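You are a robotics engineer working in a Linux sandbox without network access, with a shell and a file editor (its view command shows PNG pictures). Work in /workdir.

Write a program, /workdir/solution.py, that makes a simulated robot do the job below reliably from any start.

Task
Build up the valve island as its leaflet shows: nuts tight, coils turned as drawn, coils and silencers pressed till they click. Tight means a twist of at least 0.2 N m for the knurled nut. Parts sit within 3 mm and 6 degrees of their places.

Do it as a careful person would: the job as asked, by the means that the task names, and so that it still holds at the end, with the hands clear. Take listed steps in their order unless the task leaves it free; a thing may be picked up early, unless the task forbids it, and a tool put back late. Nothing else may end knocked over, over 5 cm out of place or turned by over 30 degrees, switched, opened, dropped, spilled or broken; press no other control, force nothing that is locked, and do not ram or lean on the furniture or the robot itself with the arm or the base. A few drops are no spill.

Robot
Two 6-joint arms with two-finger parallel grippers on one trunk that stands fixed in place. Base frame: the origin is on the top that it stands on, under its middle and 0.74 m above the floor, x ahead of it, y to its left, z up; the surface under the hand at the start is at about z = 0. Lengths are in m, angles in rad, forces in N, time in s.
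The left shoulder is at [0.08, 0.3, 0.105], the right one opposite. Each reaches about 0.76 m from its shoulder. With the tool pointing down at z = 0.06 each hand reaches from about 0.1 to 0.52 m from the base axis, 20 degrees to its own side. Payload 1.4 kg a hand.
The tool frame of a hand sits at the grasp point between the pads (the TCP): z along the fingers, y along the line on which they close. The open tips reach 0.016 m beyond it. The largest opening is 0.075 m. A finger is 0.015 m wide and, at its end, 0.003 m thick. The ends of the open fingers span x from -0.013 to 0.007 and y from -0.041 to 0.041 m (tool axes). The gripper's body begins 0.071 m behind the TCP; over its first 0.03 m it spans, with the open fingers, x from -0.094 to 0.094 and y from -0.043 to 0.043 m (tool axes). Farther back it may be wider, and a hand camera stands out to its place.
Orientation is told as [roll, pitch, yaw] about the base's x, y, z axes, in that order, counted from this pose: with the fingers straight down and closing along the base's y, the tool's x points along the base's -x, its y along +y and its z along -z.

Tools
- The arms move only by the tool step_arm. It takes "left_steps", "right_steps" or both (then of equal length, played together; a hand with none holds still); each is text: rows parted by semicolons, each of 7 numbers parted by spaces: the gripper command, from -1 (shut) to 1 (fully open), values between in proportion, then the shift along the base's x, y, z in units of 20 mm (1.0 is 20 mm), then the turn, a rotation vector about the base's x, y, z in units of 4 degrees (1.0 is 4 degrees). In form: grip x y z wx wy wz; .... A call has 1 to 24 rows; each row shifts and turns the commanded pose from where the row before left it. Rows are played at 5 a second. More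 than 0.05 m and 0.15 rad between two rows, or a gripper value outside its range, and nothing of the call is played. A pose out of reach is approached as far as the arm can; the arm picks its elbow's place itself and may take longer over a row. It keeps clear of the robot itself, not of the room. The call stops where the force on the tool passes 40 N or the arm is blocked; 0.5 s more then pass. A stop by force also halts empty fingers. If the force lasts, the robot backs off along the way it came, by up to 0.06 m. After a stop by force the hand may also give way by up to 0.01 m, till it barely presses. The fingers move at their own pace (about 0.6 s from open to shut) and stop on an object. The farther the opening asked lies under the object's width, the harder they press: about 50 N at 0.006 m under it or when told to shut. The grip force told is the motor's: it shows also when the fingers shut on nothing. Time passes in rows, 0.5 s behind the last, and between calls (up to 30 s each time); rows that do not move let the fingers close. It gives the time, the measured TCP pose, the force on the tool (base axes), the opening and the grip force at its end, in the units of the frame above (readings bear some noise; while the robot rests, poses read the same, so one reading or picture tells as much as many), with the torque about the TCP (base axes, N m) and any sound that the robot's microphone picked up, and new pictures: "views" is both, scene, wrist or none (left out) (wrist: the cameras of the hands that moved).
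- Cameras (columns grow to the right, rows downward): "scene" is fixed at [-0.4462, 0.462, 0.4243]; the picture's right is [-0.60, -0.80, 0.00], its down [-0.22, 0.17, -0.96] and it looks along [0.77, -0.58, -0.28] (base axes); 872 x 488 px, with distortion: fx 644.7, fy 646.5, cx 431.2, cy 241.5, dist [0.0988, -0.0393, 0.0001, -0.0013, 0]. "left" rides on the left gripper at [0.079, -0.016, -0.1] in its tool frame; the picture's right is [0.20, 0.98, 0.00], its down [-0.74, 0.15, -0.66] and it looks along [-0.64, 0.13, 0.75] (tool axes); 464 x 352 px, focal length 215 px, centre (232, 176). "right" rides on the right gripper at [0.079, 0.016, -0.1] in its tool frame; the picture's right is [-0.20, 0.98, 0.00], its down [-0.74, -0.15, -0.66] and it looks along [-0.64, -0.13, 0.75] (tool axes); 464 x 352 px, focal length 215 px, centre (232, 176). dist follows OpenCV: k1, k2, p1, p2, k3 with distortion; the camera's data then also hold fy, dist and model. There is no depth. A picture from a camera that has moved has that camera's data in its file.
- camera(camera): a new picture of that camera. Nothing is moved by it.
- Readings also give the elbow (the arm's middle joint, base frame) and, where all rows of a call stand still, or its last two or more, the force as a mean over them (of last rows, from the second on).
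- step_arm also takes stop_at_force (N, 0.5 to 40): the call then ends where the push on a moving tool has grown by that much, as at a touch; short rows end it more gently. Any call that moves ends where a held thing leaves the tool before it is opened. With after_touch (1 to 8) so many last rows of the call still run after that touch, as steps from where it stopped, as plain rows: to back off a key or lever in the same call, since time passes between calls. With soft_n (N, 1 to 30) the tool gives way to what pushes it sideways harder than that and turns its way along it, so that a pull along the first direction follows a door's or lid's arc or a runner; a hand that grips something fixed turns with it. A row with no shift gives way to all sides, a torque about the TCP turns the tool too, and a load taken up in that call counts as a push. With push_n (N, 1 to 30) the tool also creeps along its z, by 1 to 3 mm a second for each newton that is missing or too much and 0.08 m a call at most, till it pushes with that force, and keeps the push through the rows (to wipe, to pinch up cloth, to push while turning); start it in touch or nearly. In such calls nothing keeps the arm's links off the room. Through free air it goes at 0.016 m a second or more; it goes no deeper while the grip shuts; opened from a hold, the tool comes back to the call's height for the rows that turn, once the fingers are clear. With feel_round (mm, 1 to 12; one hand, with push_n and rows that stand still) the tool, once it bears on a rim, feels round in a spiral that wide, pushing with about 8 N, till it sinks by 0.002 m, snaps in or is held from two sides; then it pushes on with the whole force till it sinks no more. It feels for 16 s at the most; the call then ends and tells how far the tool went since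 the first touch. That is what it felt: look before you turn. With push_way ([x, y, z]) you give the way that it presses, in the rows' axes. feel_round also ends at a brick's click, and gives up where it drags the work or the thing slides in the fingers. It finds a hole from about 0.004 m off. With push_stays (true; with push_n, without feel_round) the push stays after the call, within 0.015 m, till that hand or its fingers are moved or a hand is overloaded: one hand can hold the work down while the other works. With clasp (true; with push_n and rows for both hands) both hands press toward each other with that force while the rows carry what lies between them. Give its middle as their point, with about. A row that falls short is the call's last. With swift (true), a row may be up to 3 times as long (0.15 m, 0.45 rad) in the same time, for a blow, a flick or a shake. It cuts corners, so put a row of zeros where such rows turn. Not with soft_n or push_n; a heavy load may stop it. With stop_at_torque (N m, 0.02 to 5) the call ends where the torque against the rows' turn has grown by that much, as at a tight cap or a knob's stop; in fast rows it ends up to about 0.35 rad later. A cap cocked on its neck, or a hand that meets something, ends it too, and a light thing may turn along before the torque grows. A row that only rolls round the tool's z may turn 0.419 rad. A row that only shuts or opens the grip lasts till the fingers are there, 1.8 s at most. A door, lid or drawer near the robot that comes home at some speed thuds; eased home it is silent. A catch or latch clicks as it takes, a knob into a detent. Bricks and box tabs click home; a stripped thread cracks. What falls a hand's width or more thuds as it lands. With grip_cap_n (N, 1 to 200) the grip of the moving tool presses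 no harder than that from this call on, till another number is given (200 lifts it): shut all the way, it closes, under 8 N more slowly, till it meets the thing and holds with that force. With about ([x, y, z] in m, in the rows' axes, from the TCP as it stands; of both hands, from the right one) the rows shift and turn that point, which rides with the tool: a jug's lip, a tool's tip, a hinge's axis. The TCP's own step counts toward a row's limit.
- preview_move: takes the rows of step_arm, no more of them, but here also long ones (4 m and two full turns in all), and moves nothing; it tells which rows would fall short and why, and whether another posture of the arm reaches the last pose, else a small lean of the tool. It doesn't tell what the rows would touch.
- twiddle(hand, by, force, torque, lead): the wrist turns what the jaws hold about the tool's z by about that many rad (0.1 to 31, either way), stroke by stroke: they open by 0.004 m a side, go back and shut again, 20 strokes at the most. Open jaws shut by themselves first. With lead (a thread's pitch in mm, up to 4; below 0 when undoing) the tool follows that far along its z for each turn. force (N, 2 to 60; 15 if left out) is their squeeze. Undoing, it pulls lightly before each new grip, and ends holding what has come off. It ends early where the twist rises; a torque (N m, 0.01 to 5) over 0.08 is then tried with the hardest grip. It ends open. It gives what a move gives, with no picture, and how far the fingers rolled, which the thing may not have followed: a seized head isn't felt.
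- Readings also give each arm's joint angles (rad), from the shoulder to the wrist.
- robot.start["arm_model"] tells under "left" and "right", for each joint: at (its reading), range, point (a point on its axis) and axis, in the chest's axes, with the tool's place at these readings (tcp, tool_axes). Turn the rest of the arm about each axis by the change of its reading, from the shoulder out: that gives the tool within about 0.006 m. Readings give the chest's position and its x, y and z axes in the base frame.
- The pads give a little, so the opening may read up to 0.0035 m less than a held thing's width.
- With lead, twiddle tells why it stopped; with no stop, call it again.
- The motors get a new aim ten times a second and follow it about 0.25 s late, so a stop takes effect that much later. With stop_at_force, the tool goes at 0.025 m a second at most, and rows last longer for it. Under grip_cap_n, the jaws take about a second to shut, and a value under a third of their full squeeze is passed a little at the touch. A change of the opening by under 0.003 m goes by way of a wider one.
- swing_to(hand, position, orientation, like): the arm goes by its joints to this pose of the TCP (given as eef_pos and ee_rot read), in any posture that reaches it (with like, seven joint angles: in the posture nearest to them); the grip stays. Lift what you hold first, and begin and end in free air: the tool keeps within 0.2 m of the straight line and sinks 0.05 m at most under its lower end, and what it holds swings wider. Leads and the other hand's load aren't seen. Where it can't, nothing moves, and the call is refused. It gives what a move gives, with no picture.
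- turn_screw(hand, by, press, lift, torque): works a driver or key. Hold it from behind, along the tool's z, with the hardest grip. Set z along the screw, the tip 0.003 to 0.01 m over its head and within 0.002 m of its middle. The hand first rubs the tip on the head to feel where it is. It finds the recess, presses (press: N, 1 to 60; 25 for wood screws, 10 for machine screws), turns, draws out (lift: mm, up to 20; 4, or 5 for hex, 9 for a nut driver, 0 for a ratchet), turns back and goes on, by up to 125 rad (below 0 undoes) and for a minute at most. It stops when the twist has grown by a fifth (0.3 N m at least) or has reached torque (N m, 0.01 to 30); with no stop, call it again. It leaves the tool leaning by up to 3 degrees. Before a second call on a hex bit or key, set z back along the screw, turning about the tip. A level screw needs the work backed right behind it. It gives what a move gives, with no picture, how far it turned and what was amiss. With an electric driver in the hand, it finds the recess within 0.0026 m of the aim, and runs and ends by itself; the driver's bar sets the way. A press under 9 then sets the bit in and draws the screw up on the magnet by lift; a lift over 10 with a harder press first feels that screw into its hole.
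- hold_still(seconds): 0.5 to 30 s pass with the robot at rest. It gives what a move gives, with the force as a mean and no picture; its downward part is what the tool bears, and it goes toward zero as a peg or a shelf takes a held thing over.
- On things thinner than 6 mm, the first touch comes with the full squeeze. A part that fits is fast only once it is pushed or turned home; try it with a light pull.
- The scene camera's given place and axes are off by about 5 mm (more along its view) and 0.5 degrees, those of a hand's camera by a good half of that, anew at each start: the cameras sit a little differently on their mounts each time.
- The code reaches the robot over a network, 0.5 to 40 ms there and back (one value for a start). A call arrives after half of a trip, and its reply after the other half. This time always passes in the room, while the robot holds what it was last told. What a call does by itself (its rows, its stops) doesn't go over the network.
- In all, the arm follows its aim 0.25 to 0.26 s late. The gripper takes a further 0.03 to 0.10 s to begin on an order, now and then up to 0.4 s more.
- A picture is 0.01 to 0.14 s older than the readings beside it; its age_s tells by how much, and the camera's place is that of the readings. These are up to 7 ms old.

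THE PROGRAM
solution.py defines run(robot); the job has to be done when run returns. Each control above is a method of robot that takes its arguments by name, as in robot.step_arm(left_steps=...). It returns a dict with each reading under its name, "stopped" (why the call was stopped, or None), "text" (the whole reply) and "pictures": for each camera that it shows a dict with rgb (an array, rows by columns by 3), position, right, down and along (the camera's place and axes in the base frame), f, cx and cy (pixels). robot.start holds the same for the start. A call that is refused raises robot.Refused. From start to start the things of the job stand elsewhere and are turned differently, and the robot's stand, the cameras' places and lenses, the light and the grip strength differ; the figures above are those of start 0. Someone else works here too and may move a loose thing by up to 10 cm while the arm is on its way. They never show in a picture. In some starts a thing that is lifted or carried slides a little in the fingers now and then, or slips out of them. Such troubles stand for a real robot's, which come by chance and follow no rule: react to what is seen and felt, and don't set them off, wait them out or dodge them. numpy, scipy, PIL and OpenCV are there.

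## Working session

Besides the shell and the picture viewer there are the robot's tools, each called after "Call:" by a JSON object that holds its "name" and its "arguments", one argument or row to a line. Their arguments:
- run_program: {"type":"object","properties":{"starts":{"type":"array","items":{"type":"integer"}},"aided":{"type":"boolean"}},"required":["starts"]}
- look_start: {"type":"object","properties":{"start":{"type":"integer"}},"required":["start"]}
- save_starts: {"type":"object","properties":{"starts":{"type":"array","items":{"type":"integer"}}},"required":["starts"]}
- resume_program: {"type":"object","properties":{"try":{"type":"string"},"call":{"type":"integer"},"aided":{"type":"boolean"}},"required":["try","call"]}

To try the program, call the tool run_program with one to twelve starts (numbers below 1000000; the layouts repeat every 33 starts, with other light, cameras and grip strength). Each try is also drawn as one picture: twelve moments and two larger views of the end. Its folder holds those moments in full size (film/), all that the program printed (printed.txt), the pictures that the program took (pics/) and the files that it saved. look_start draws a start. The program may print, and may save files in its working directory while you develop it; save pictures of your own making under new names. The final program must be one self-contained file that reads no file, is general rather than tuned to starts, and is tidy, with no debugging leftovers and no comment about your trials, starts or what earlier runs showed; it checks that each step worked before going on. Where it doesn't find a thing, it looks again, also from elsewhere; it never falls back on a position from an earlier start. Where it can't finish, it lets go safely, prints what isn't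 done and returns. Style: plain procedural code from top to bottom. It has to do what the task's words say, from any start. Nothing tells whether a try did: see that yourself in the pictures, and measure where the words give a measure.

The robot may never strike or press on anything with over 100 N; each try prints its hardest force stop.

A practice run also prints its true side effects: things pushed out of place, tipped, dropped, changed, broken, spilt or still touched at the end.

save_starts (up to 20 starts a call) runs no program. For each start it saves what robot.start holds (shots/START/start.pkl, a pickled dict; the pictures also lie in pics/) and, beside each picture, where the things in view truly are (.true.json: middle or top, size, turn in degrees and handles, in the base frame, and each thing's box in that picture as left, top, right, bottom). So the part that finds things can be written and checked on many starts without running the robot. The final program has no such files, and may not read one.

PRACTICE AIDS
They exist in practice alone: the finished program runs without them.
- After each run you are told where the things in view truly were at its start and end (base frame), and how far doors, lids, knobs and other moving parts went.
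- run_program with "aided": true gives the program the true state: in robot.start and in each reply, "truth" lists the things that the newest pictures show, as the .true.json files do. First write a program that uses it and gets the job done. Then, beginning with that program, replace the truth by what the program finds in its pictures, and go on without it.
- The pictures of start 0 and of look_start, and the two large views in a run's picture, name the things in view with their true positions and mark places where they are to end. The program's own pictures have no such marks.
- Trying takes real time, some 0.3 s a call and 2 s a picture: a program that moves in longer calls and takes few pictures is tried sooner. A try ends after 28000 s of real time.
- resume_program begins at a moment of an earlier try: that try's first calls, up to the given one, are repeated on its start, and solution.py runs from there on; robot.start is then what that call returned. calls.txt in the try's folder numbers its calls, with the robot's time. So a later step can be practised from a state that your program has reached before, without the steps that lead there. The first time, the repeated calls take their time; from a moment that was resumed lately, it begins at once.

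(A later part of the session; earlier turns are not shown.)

```bash
cd /workdir; wc -l src/*.py; ls runs | tail -20
```

```text
  114 src/10_geometry.py
  119 src/20_shapes.py
  166 src/30_fit.py
  165 src/40_calib.py
  253 src/50_motion.py
  158 src/60_look.py
  164 src/65_find.py
   89 src/67_hunt.py
  197 src/70_plan.py
  369 src/80_handle.py
   96 src/90_run.py
 1890 total
013_start9
014_start0
014_start1
014_start2
014_start3
014_start7
014_start9
015_start3
016_start8
017_start1
018_start15
018_start7
018_start8
018_start9
019_start10
019_start11
019_start12
019_start13
019_start4
019_start5
```

```bash
cd /workdir; cat src/10_geometry.py src/20_shapes.py
```

```text
"""Builds up the valve island: valves, knurled nuts, coils, silencers.

Frames: a hand's frame has x away from its camera, y along the closing line and z up the fingers. A part's
frame lies in its underside, with x toward the valve's pin or the coil's plug. The manifold's frame lies in
the middle of its top, with x toward its back. Shapes are written in mm, everything else is in m and rad.
"""
import itertools
import re

import cv2
import numpy as np
from scipy.optimize import least_squares
from scipy.spatial import ConvexHull
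from scipy.spatial.distance import cdist
from scipy.spatial.transform import Rotation

SIDE = {"left": 1.0, "right": -1.0}
OTHER = {"left": "right", "right": "left"}
BASES = {hand: np.array([0.06, 0.3 * side, 0.105]) for hand, side in SIDE.items()}
OPEN = 0.075
JOINT_LOW = np.array([-2.2, -0.85, 0.45, -1.535, -1.535, -2.059])
JOINT_HIGH = np.array([2.2, 2.059, 3.054, 1.535, 1.535, 2.059])


# ---------------------------------------------------------------- frames and kinematics

def rx(a):
    c, s = np.cos(a), np.sin(a)
    return np.array([[1, 0, 0], [0, c, -s], [0, s, c]])


def ry(a):
    c, s = np.cos(a), np.sin(a)
    return np.array([[c, 0, s], [0, 1, 0], [-s, 0, c]])


def rz(a):
    c, s = np.cos(a), np.sin(a)
    return np.array([[c, -s, 0], [s, c, 0], [0, 0, 1]])


def frame(R=np.eye(3), p=(0, 0, 0)):
    T = np.eye(4)
    T[:3, :3], T[:3, 3] = R, p
    return T


def shift(x=0.0, y=0.0, z=0.0):
    return frame(p=(x, y, z))


def inv(T):
    return frame(T[:3, :3].T, -T[:3, :3].T @ T[:3, 3])


def apply(T, P):
    return np.asarray(P) @ T[:3, :3].T + T[:3, 3]


def moved(T, d):
    """T after a shift d[:3] and a turn d[3:] in its own axes."""
    return T @ frame(cv2.Rodrigues(np.array(d[3:], float))[0], d[:3])


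def delta(A, B):
    """The step d for which moved(A, d) is B."""
    T = inv(A) @ B
    return np.r_[T[:3, 3], Rotation.from_matrix(T[:3, :3]).as_rotvec()]


def yaw_of(T):
    return np.arctan2(T[1, 0] - T[0, 1], T[0, 0] + T[1, 1])


def tilt_of(T):
    return np.arccos(np.clip(T[2, 2], -1, 1))


def norm(v):
    return np.linalg.norm(v, axis=-1)


def links(base, q):
    """The frames of the six links and of the hand."""
    out, T = [], np.eye(4)
    for p, R in ((base, rz(q[0])), ((0.02, 0, 0), ry(q[1])), ((0, 0, 0.264), ry(q[2] - np.pi / 2)),
                 ((0.245, 0, 0.06), ry(q[3] - np.pi / 2)), ((0, 0, -0.074), rx(q[4])), ((0, 0, 0), rz(q[5])),
                 ((-0.044, 0, -0.1663), np.eye(3))):
        T = T @ frame(R, p)
        out.append(T)
    return out


def forward(base, q):
    return links(base, q)[-1]


def inverse(base, T):
    """The joint angles for one or many poses of the hand; NaN beyond the arm's length."""
    x, y, z = np.moveaxis(T[..., :3, :] @ (0.044, 0, 0.1663, 1) - base, -1, 0)
    turn = np.arctan2(y, x)
    R = np.moveaxis(T, (-2, -1), (0, 1))
    ahead, aside = np.cos(turn) * R[0] + np.sin(turn) * R[1], np.cos(turn) * R[1] - np.sin(turn) * R[0]
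    pitch = np.arctan2(ahead[2], R[2, 2])
    r, z = np.hypot(x, y) - 0.02 + 0.074 * np.sin(pitch), z + 0.074 * np.cos(pitch)
    upper, fore = 0.264, np.hypot(0.245, 0.06)
    cosine = (r * r + z * z - upper ** 2 - fore ** 2) / (2 * upper * fore)
    bend = np.arccos(np.where(np.abs(cosine) > 1, np.nan, cosine))
    shoulder = np.arctan2(r, z) - np.arctan2(fore * np.sin(bend), upper + fore * cosine)
    elbow = bend + np.arctan2(0.06, 0.245)
    return np.stack([turn, shoulder, elbow, np.pi + pitch - shoulder - elbow,
                     -np.arcsin(np.clip(aside[2], -1, 1)), np.arctan2(aside[0], aside[1])], axis=-1)


# ---------------------------------------------------------------- shapes

def box(x0, x1, y0, y1, z0, z1):
    return "box", np.array([x0, y0, z0]) / 1000, np.array([x1, y1, z1]) / 1000


def cone(x, y, z0, z1, r0, r1=None):
    return ("cone",) + tuple(v / 1000 for v in (x, y, z0, z1, r0, r1 or r0))


def hexagon(z0, z1, r):
    """Its turn isn't known, so it hides other edges but has none of its own."""
    return ("hexagon",) + cone(0, 0, z0, z1, r)[1:]


def ring(x, y, z, r):
    return "ring", x / 1000, y / 1000, z / 1000, r / 1000


def line(a, b):
    return "line", np.array(a) / 1000, np.array(b) / 1000


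def corners(piece):
    if piece[0] == "box":
        return np.array(list(itertools.product(*zip(piece[1], piece[2]))))
    x, y, z0, z1, r0, r1 = piece[1:]
    a = np.linspace(0, 2 * np.pi, 16, endpoint=False)
    return np.vstack([np.c_[x + r * np.cos(a), y + r * np.sin(a), z + 0 * a] for z, r in ((z0, r0), (z1, r1))])


def shape(*pieces):
    """A model made of pieces, with the corners and face planes of the solid ones."""
    solid = [corners(piece) for piece in pieces if piece[0] in ("box", "cone", "hexagon")]
    planes = [np.unique(ConvexHull(P).equations.round(7), axis=0) for P in solid]
    return {"pieces": pieces, "solids": solid, "planes": planes}


STATIONS = {"blue": 50, "yellow": 0, "red": -50}
PORTS = np.array([(x, y, 0) for y in STATIONS.values() for x in (4, 19, 34)]) / 1000
MANIFOLD_TOP = 0.032
SHAPES = {
    "manifold": shape(
        box(-45.8, 45.8, -111.9, 111.9, -28.8, 0), box(-50.2, 50.2, -133.2, 133.2, -32, -28.8),
        *[ring(x, y, 0.1, 4.8) for x, y, _ in PORTS * 1000], ring(0, -93.9, 0, 5.4), ring(0, 93.9, 0, 5.4),
        *[cone(-14, y, 0, 40, 3.8) for y in STATIONS.values()],
        *[cone(-34, y, 0, 8.4, 2.9) for y in STATIONS.values()]),
    "valve": shape(box(-44, 44, -14, 14, 0, 27.7), cone(28, 0, 27.7, 51, 4.9), ring(-14, 0, 27.7, 4.15),
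                   ring(-34, 0, 27.7, 3.0), ring(-14, 0, 0, 4.15), ring(-34, 0, 0, 3.0)),
    "nut": shape(cone(0, 0, 0, 4.6, 7.4), cone(0, 0, 4.6, 15.8, 13.05), ring(0, 0, 16, 4.15), ring(0, 0, 0, 4.15)),
    "coil": shape(box(-14.9, 14.9, -13.9, 13.9, 0, 25.8), box(14.9, 30.8, -9.8, 9.8, 0.5, 19.7),
                  ring(0, 0, 25.8, 5.05), ring(0, 0, 0, 5.05), ring(23.8, 0, 20.2, 2.2)),
    "silencer": shape(cone(0, 0, 0, 12, 4.9), hexagon(12, 17, 9.4), cone(0, 0, 17, 42.1, 8.65, 6.45),
                      cone(0, 0, 42.1, 43.8, 6.45, 5.0)),
    "stand": shape(box(-19, 19, -41, 41, 0, 18), ring(0, -20, 18, 5.4), ring(0, 20, 18, 5.4)),
    "leaflet": shape(box(0, 1, -210, 210, 0, 299)),
}
ROUND = ("nut", "silencer")
LEAFLET_LEAN = frame(ry(np.radians(28)))


def middle(kind):
    P = np.vstack(SHAPES[kind]["solids"])
    return (P.min(0) + P.max(0)) / 2


def telling(kind):
    """Which of a step's six numbers make a difference to a part."""
    return np.array([1, 1, 1, 1, 1, kind not in ROUND])


def lowest(kind, pose):
    return apply(pose, np.vstack(SHAPES[kind]["solids"]))[:, 2].min()


def rest(kind, R):
    """The pose of a part that lies on the table at the origin, turned by R."""
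    x, y, _ = R @ middle(kind)
    return frame(R, (-x, -y, -lowest(kind, frame(R))))


QUARTER = np.pi / 2
RESTS = {kind: [rest(kind, R) for R in [np.eye(3)] + fallen] for kind, fallen in {
    "valve": [rx(QUARTER), rx(-QUARTER), ry(QUARTER), ry(-QUARTER)],
    "nut": [rx(np.pi), ry(QUARTER)],
    "coil": [rx(np.pi), rx(QUARTER), rx(-QUARTER), ry(-QUARTER)],
    "silencer": [ry(QUARTER + 0.085)],
    "stand": []}.items()}

# Corners of the two fingers of the left hand as (x, distance from the pad, z); the right hand is its mirror.
FINGERS = {
    -1: {"tip": (-5.3, -0.2, -14.6), "nail": (-5.7, 2.5, -15.1), "knee": (-6.0, 7.5, 12.9),
         "knuckle": (-6.1, 24.9, 54.7), "root": (-6.1, 25.0, 62.6), "heel": (10.7, -0.1, -10.8),
         "back": (47.8, 1.8, 34.2), "inner": (-5.5, 4.3, 62.1), "far": (43.9, 24.6, 62.9)},
    1: {"tip": (-4.9, 0.4, -15.1), "nail": (-6.5, 2.4, -14.0), "knee": (-6.6, 7.2, 13.1),
        "knuckle": (-6.5, 22.6, 49.3), "root": (-5.0, 24.4, 59.8), "heel": (6.9, 0.0, -13.4),
        "back": (48.1, 2.1, 33.9), "inner": (-5.5, 4.3, 62.1), "far": (43.9, 24.6, 62.9)},
}


def finger(hand, side, width):
    """The corners of one finger in the hand's frame, in mm."""
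    return {name: np.array([x, SIDE[hand] * side * (width * 500 + y), z])
            for name, (x, y, z) in FINGERS[side].items()}


def gripper_shape(hand, width):
    """The edges of the open gripper that its own camera sees."""
    lines = []
    for side in FINGERS:
        at = finger(hand, side, width)
        names = ["back", "heel", "tip", "nail", "knee", "knuckle", "root"] + ["far"] * (side < 0)
        lines += [line(at[a], at[b]) for a, b in zip(names, names[1:])]
    s, half = SIDE[hand], width * 500
    lines.append(line((-5.4, s * (half - 30.5), 64.0), (-5.4, s * (half - 20), 64.0)))
    lines.append(line((2.1, s * (8 - half), 70.7), (2.1, s * (half - 42), 70.7)))
    return shape(*lines)
```

```bash
cd /workdir; cat src/30_fit.py src/40_calib.py
```

```text
# ---------------------------------------------------------------- fitting a shape to a hand camera's picture

FOCAL, CENTRE, SIZE = 214.8, np.array([231.5, 175.5]), (352, 464)


def pixels(Q):
    """Where points given in the camera's frame lie in its picture."""
    return Q[..., :2] / np.maximum(Q[..., 2:], 0.004) * FOCAL + CENTRE


def in_picture(uv, border=0):
    return np.all((uv >= border) & (uv <= np.array(SIZE[::-1]) - 1 - border), axis=-1)


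def sample(image, uv, method=cv2.INTER_NEAREST):
    flat = np.asarray(uv, np.float32).reshape(-1, uv.shape[-2], 2)
    out = cv2.remap(image, flat, None, method, borderMode=cv2.BORDER_REPLICATE)
    return out.reshape(uv.shape[:-1] + image.shape[2:])


def paint(mask, solids, X):
    """Marks in the mask what the solids cover when they stand at X in the camera's frame."""
    for P in solids:
        Q = apply(X, P)
        if Q[:, 2].max() > 0.02:
            hull = cv2.convexHull((pixels(Q).clip(-4000, 4000) * 8).astype(np.int32))
            cv2.fillConvexPoly(mask, hull, 1, shift=3)
    return mask


def grown(mask, by):
    return cv2.dilate(mask.astype(np.uint8), cv2.getStructuringElement(cv2.MORPH_ELLIPSE, (2 * by + 1,) * 2))


def hidden(P, eye, planes):
    """Which points have one of the convex solids between themselves and the eye."""
    out = np.zeros(len(P), bool)
    for E in planes:
        slope = (P - eye) @ E[:, :3].T + 1e-12
        t = -(E[:, :3] @ eye + E[:, 3] + 1e-4) / slope
        out |= np.where(slope < 0, t, 0).max(1).clip(0) < np.where(slope > 0, t, 1).min(1).clip(None, 1)
    return out


def outline(model, eye, step):
    """Points on the model's edges that the eye can see, and the edges' directions there."""
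    lines, circles = [], []
    for piece in model["pieces"]:
        if piece[0] == "box":
            c = corners(piece)
            lines += [(c[i], c[i | bit]) for i in range(8) for bit in (1, 2, 4) if not i & bit]
        elif piece[0] == "line":
            lines.append(piece[1:])
        elif piece[0] == "ring":
            circles.append(piece[1:])
        elif piece[0] == "cone":
            x, y, z0, z1, r0, r1 = piece[1:]
            circles += [(x, y, z0, r0), (x, y, z1, r1)]
            radius = r0 + (r1 - r0) * (eye[2] - z0) / (z1 - z0)
            half = np.arccos(np.clip(radius / np.hypot(eye[0] - x, eye[1] - y), -1, 1))
            for a in np.arctan2(eye[1] - y, eye[0] - x) + np.array([-half, half]):
                lines.append([np.array([x + r * np.cos(a), y + r * np.sin(a), z]) for z, r in ((z0, r0), (z1, r1))])
    P, D = [], []
    for a, b in lines:
        n = max(2, int(norm(b - a) / step))
        P.append(a + np.outer((np.arange(n) + 0.5) / n, b - a))
        D.append(np.tile((b - a) / norm(b - a), (n, 1)))
    for x, y, z, r in circles:
        a = np.linspace(0, 2 * np.pi, max(16, int(9 * r / step)), endpoint=False)
        P.append(np.c_[x + r * np.cos(a), y + r * np.sin(a), z + 0 * a])
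        D.append(np.c_[-np.sin(a), np.cos(a), 0 * a])
    P, D = np.vstack(P), np.vstack(D)
    seen = ~hidden(P, eye, model["planes"])
    return P[seen], D[seen]


def traced(model, X):
    """The pixels along the edges that the camera sees of a model."""
    eye, lines = inv(X)[:3, 3], np.zeros(SIZE, np.uint8)
    uv = pixels(apply(X, outline(model, eye, min(norm(eye), 0.3) / FOCAL)[0]))
    lines[tuple(np.rint(uv[in_picture(uv)]).astype(int).T[::-1])] = 1
    return cv2.dilate(lines, np.ones((3, 3)))


def match_edges(image, mask, model, X, reach):
    """Seeks, across each visible edge point of the model, the edge in the picture."""
    eye = inv(X)[:3, 3]
    P, D = outline(model, eye, 3 * min(norm(eye), 0.3) / FOCAL)
    Q = apply(X, P)
    uv = pixels(Q)
    ok = (Q[:, 2] > 0.02) & in_picture(uv, 3)
    if ok.sum() >= 12:
        ok &= sample(mask, uv) == 0
    if ok.sum() < 12:
        return None
    P, D, Q, uv = P[ok], D[ok], Q[ok], uv[ok]
    along = pixels(apply(X, P + D * 1e-4)) - uv
    along /= norm(along)[:, None] + 1e-12
    across = np.c_[-along[:, 1], along[:, 0]]
    s = np.arange(-reach - 1, reach + 1.01, 0.5)
    strip = sum(sample(image, (uv + k * along)[:, None] + across[:, None] * s[:, None], cv2.INTER_CUBIC)
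                for k in (-1, 0, 1)) / 3
    slope = norm(strip[:, 2:] - strip[:, :-2])
    before, here, after, s = slope[:, :-2], slope[:, 1:-1], slope[:, 2:], s[2:-2]
    merit = (here >= before) * (here > after) * np.minimum(here, 60) ** 0.7 * np.exp(-(s / reach) ** 2)
    best = np.arange(len(P)), merit.argmax(1)
    bend = np.minimum(before[best] - 2 * here[best] + after[best], -1e-6)
    pull = FOCAL / Q[:, 2:] * np.c_[across, -(across * Q[:, :2]).sum(1) / Q[:, 2]] @ X[:3, :3]
    return {"offset": s[best[1]] + 0.25 * np.clip((before[best] - after[best]) / bend, -1, 1),
            "weight": (merit[best] > 0) * np.clip((here[best] - 3.5) / 10, 0, 1),
            "jacobian": np.c_[pull, np.cross(P, pull)], "seen": ok.mean(), "uv": uv}


def spread(*sigma):
    """The covariance of a pose from its spreads in mm (three) and degrees (three)."""
    return np.diag(np.r_[np.array(sigma[:3]) / 1000, np.radians(sigma[3:])] ** 2)


def fit(image, mask, model, X, covariance, reaches=(5, 3, 2, 2), expected=None):
    """Moves the model from its pose X in the camera's frame onto the picture's edges."""
    return fit_jointly([(image, mask, np.eye(4))], model, X, covariance, reaches, expected)


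def fit_jointly(pictures, model, X, covariance, reaches, expected=None):
    """Fits the model in several pictures, each with its mask and the transform into its camera's frame.

    Gives the pose, the share of the edge points that met an edge (score), their count, the share that was in
    view (seen) and what the pictures alone tell about the pose (information).
    """
    expected = X if expected is None else expected
    prior = np.linalg.inv(covariance)
    for reach in reaches:
        matches = list(filter(None, (match_edges(image, mask, model, into @ X, reach) for image, mask, into in pictures)))
        if not matches:
            return {"pose": X, "score": 0.0, "seen": 0.0, "count": 0, "points": 0}
        J, offset, weight = (np.concatenate([m[name] for m in matches]) for name in ("jacobian", "offset", "weight"))
        step, off = np.zeros(6), delta(expected, X)
        for scale in (0.6, 0.6, 0.4, 0.3, 0.3, 0.3):
            w = weight / (1 + ((offset - J @ step) / (reach * scale)) ** 2) ** 2
            information = J.T @ (J * w[:, None])
            step = np.linalg.solve(information + prior, J.T @ (w * offset) - prior @ off)
        X = moved(X, step)
    met = (weight > 0.15) & (np.abs(offset - J @ step) < 0.8)
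    return {"pose": X, "score": met.mean(), "seen": np.mean([m["seen"] for m in matches]), "count": met.sum(),
            "points": len(met), "information": information,
            "uv": matches[0]["uv"], "met": met,  # DEV
            }


def dark_spots(rgb):
    """The middles and long diameters of the dark ellipses in a picture."""
    grey = cv2.GaussianBlur(rgb.max(2), (0, 0), 0.7)
    out = []
    for level in (18, 25, 35, 48, 65, 85, 110, 140):
        for contour in cv2.findContours((grey < level).astype(np.uint8), cv2.RETR_LIST, cv2.CHAIN_APPROX_NONE)[0]:
            if not 8 < len(contour) < 150 or cv2.contourArea(contour, True) > 0:
                continue
            centre, (a, b), angle = cv2.fitEllipse(contour)
            if not (2 < a and b < 3.5 * a) or any(norm(np.subtract(centre, spot[:2])) < 3 for spot in out):
                continue
            radii = norm((contour[:, 0] - centre) @ rz(np.radians(angle))[:2, :2] / (a, b))
            if radii.std() * np.sqrt(a * b) < 0.4:
                out.append((*centre, b + 1))
    return np.reshape(out, (-1, 3))


# ---------------------------------------------------------------- what is known, and the arms' calibration

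MOUNTS = {
    hand: frame(np.diag([-1.0, 1, -1]) @ Rotation.from_rotvec(turn).as_matrix(), (-0.0786, -0.016 * SIDE[hand], 0.1003))
    for hand, turn in (("left", (-0.599, -0.488, 1.304)), ("right", (-0.514, -0.632, 1.690)))}
OFFSET_SPREAD = np.radians([0.7, 0.6, 0.6, 3.0, 3.0, 3.0])
JOINT_PLAY = np.radians([0.08, 0.08, 0.1, 0.3, 0.2, 0.15])

ARMS = {}
WORLD = {}


def begin(robot):
    WORLD.clear()
    WORLD.update(robot=robot, manifold=None, sightings=[], views=[], parts=[], leaflet=None, heard="", failed=[],
                 chance=np.random.default_rng(0))
    for hand in SIDE:
        ARMS[hand] = {"offsets": np.zeros(6), "base": BASES[hand], "mount": MOUNTS[hand],
                      "finger_mount": MOUNTS[hand], "grip": OPEN, "held": None}
    note(robot.start)
    for arm in ARMS.values():
        arm.update(aim=arm["read"], home=arm["joints"])


def note(reply):
    """Takes over the readings of a reply."""
    for hand, arm in ARMS.items():
        arm["read"] = frame(Rotation.from_euler("xyz", reply[hand + "_ee_rot"]).as_matrix(), reply[hand + "_eef_pos"])
        s, q = SIDE[hand], reply[hand + "_joint angles"]
        told = np.array([-s * q[0], q[1], q[3], q[4], s * (q[5] - np.pi / 2), s * q[6]])
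        finer = inverse(BASES[hand], arm["read"])
        arm["joints"] = finer if np.abs(finer - told).max() < 0.02 else told
        arm["width"] = reply[hand + "_width"]
        arm["force"] = np.array(reply[hand + "_ft_force"])
        arm["torque"] = np.array(reply[hand + "_torque"])
    return reply


def joints(hand):
    return ARMS[hand]["joints"] + ARMS[hand]["offsets"]


def hand_pose(hand):
    return forward(ARMS[hand]["base"], joints(hand))


def camera_pose(view):
    arm = ARMS[view["hand"]]
    return view.get("correction", np.eye(4)) @ forward(arm["base"], view["joints"] + arm["offsets"]) @ arm["mount"]


def gripper_mask(hand, width):
    solids = [corners(box(-5, 90, -40, 40, 69, 88))]
    for side in FINGERS:
        at = finger(hand, side, width)
        solids.append(np.array([at[name] for name in ("tip", "nail", "heel", "knee", "back", "inner")]) / 1000)
        solids.append(np.array([at[name] for name in at if name not in ("tip", "nail", "heel")]
                               + [at["back"] + (30, 0, 34)]) / 1000)
    solids.append(corners(box(-6, 40, SIDE[hand] * (width * 500 - 36), SIDE[hand] * (width * 500 + 25), 63, 70)))
    return grown(paint(np.zeros(SIZE, np.uint8), solids, inv(ARMS[hand]["mount"])), 3)


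def calibrate_mount(hand, views):
    """Finds where the camera sits on the hand from how it sees the open fingers."""
    nominal, nothing = inv(MOUNTS[hand]), np.zeros(SIZE, np.uint8)
    lever = twists(np.eye(4), MOUNTS[hand])
    covariance = lever @ spread(3, 3, 4, 0.2, 0.2, 0.2) @ lever.T

    def fit_view(view, X, reaches):
        return fit(view["image"], nothing, gripper_shape(hand, view["width"]), X, covariance, reaches, nominal)

    starts = [shift(x, y, z) @ nominal for x in (-0.004, 0, 0.004) for y in (-0.004, 0, 0.004) for z in (-0.003, 0.003)]
    rough = max((fit_view(view, X, (8, 6, 4, 3, 2)) for view in views[:2] for X in starts), key=lambda f: f["score"])
    steps = [delta(MOUNTS[hand], inv(fit_view(view, rough["pose"], (3, 2, 2))["pose"])) for view in views]
    ARMS[hand]["mount"] = ARMS[hand]["finger_mount"] = moved(MOUNTS[hand], np.median(steps, axis=0))
    log('mount', hand, rough['score'], np.median(steps, axis=0) * 1e3, np.std(steps, axis=0) * 1e3)  # DEV


def twists(T, about):
    """How T moves, in its own axes, when it rides on the frame `about` and that shifts or turns."""
    R, p = T[:3, :3].T @ about[:3, :3], apply(inv(T), about[:3, 3])
    return np.block([[R, np.cross(p, R.T).T], [np.zeros((3, 3)), R]])


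def joint_twists(T, hand, q):
    axes = zip(links(ARMS[hand]["base"], q + ARMS[hand]["offsets"]), (5, 4, 4, 4, 3, 5))
    return np.stack([twists(T, link)[:, axis] for link, axis in axes], axis=1)


def add_sighting(view, found):
    """Keeps a fit of the manifold for the calibration."""
    J = joint_twists(camera_pose(view) @ found["pose"], view["hand"], view["joints"])
    covariance = np.linalg.inv(found["information"] + np.eye(6)) + J * JOINT_PLAY ** 2 @ J.T
    WORLD["sightings"].append({"hand": view["hand"], "joints": view["joints"], "pose": found["pose"],
                               "weight": np.linalg.inv(covariance + spread(0.2, 0.2, 0.2, 0.05, 0.05, 0.05))})


def calibrate():
    """Solves for the manifold's place and each arm's joint offsets, base and camera mount from all sightings."""
    unit, mount_spread = np.eye(34), np.r_[[0.0005] * 3, np.radians([0.15] * 3)]
    rows = {hand: np.split(unit[first:first + 15], [6, 9]) for hand, first in zip(ARMS, (4, 19))}
    for tolerance in (1e9, 1e9, 100, 20, 20, 20):
        M = WORLD["manifold"]
        terms = [(unit[:4], np.array([0, 0, MANIFOLD_TOP - M[2, 3], 0]), np.diag([1, 1, 0.0002 ** -2, 1]))]
        for hand, arm in ARMS.items():
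            offsets, base, mount = rows[hand]
            home = frame(p=forward(arm["base"], arm["home"] + arm["offsets"])[:3, 3])
            terms += [(offsets, -arm["offsets"], np.diag(OFFSET_SPREAD ** -2)),
                      (mount, delta(arm["mount"], arm["finger_mount"]), np.diag(mount_spread ** -2)),
                      (base + joint_twists(home, hand, arm["home"])[:3] @ offsets,
                       (forward(BASES[hand], arm["home"]) - home)[:3, 3], np.eye(3) / 0.003 ** 2)]
        for sighting in WORLD["sightings"]:
            offsets, base, mount = rows[sighting["hand"]]
            camera = camera_pose(sighting)
            seen = camera @ sighting["pose"]
            J = (joint_twists(seen, sighting["hand"], sighting["joints"]) @ offsets + twists(seen, camera) @ mount
                 + twists(seen, np.eye(4))[:, :3] @ base - np.eye(6)[:, [0, 1, 2, 5]] @ unit[:4])
            error = delta(seen, M)
            sighting["misfit"] = error @ sighting["weight"] @ error
            terms.append((J, error, sighting["weight"] / (1 + sighting["misfit"] / tolerance)))
        step = np.linalg.solve(sum(J.T @ W @ J for J, _, W in terms), sum(J.T @ W @ error for J, error, W in terms))
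        WORLD["manifold"] = moved(M, np.r_[step[:3], 0, 0, step[3]])
        for hand, arm in ARMS.items():
            offsets, base, mount = (block @ step for block in rows[hand])
            arm.update(offsets=arm["offsets"] + offsets, base=arm["base"] + base, mount=moved(arm["mount"], mount))


def on_plane(camera, uv, z):
    """The points at height z that a camera sees at these pixels."""
    rays = np.c_[(uv - CENTRE) / FOCAL, np.ones(len(uv))] @ camera[:3, :3].T
    return camera[:3, 3] + rays * ((z - camera[2, 3]) / np.minimum(rays[:, 2:], -1e-3))


def find_manifold(view):
    """Fits the bare manifold in a view, starting from the pattern of its nine ports."""
    camera, spots = camera_pose(view), dark_spots(view["rgb"])
    P = on_plane(camera, spots[:, :2], MANIFOLD_TOP)
    size = spots[:, 2] / FOCAL * apply(inv(camera), P)[:, 2]
    likely = (size > 0.006) & (size < 0.02)
    spots, z = spots[likely], P[likely, 0] + 1j * P[likely, 1]
    ports, guesses = PORTS[:, 0] + 1j * PORTS[:, 1], {}
    for (i, j), a in itertools.product(itertools.permutations(range(len(z)), 2), range(6)):
        turn = (z[j] - z[i]) / (ports[a + 3] - ports[a])
        if 0.75 < abs(turn) < 1.33:
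            gap = np.abs(((ports - ports[a]) * turn + z[i])[:, None] - z)
            hit = gap.min(1) < 0.005
            if hit.sum() >= 5:
                centre = z[i] - turn * ports[a]
                guesses[tuple(np.where(hit, gap.argmin(1), -1))] = (
                    hit.sum() - gap.min(1)[hit].sum() / 0.01,
                    frame(rz(np.angle(turn)), (centre.real, centre.imag, MANIFOLD_TOP)))
    fits = []
    for match in sorted(guesses, key=lambda m: -guesses[m][0])[:6]:
        X, match = inv(camera) @ guesses[match][1], np.array(match)

        def misfit(d):
            seen = pixels(apply(moved(X, d), PORTS[match >= 0]))
            return np.r_[(seen - spots[match[match >= 0], :2]).ravel() / 0.3, d[3:] / 0.06]

        X = moved(X, least_squares(misfit, np.zeros(6), loss="soft_l1").x)
        fits.append(fit(view["image"], view["mask"], SHAPES["manifold"], X, spread(10, 10, 10, 3, 3, 3), (5, 4, 3, 2, 2)))
    fits = [f for f in fits if f["score"] > 0.62 and f["count"] > 150 and tilt_of(camera @ f["pose"]) < 0.25]
    return max(fits, key=lambda f: f["score"], default=None)
```

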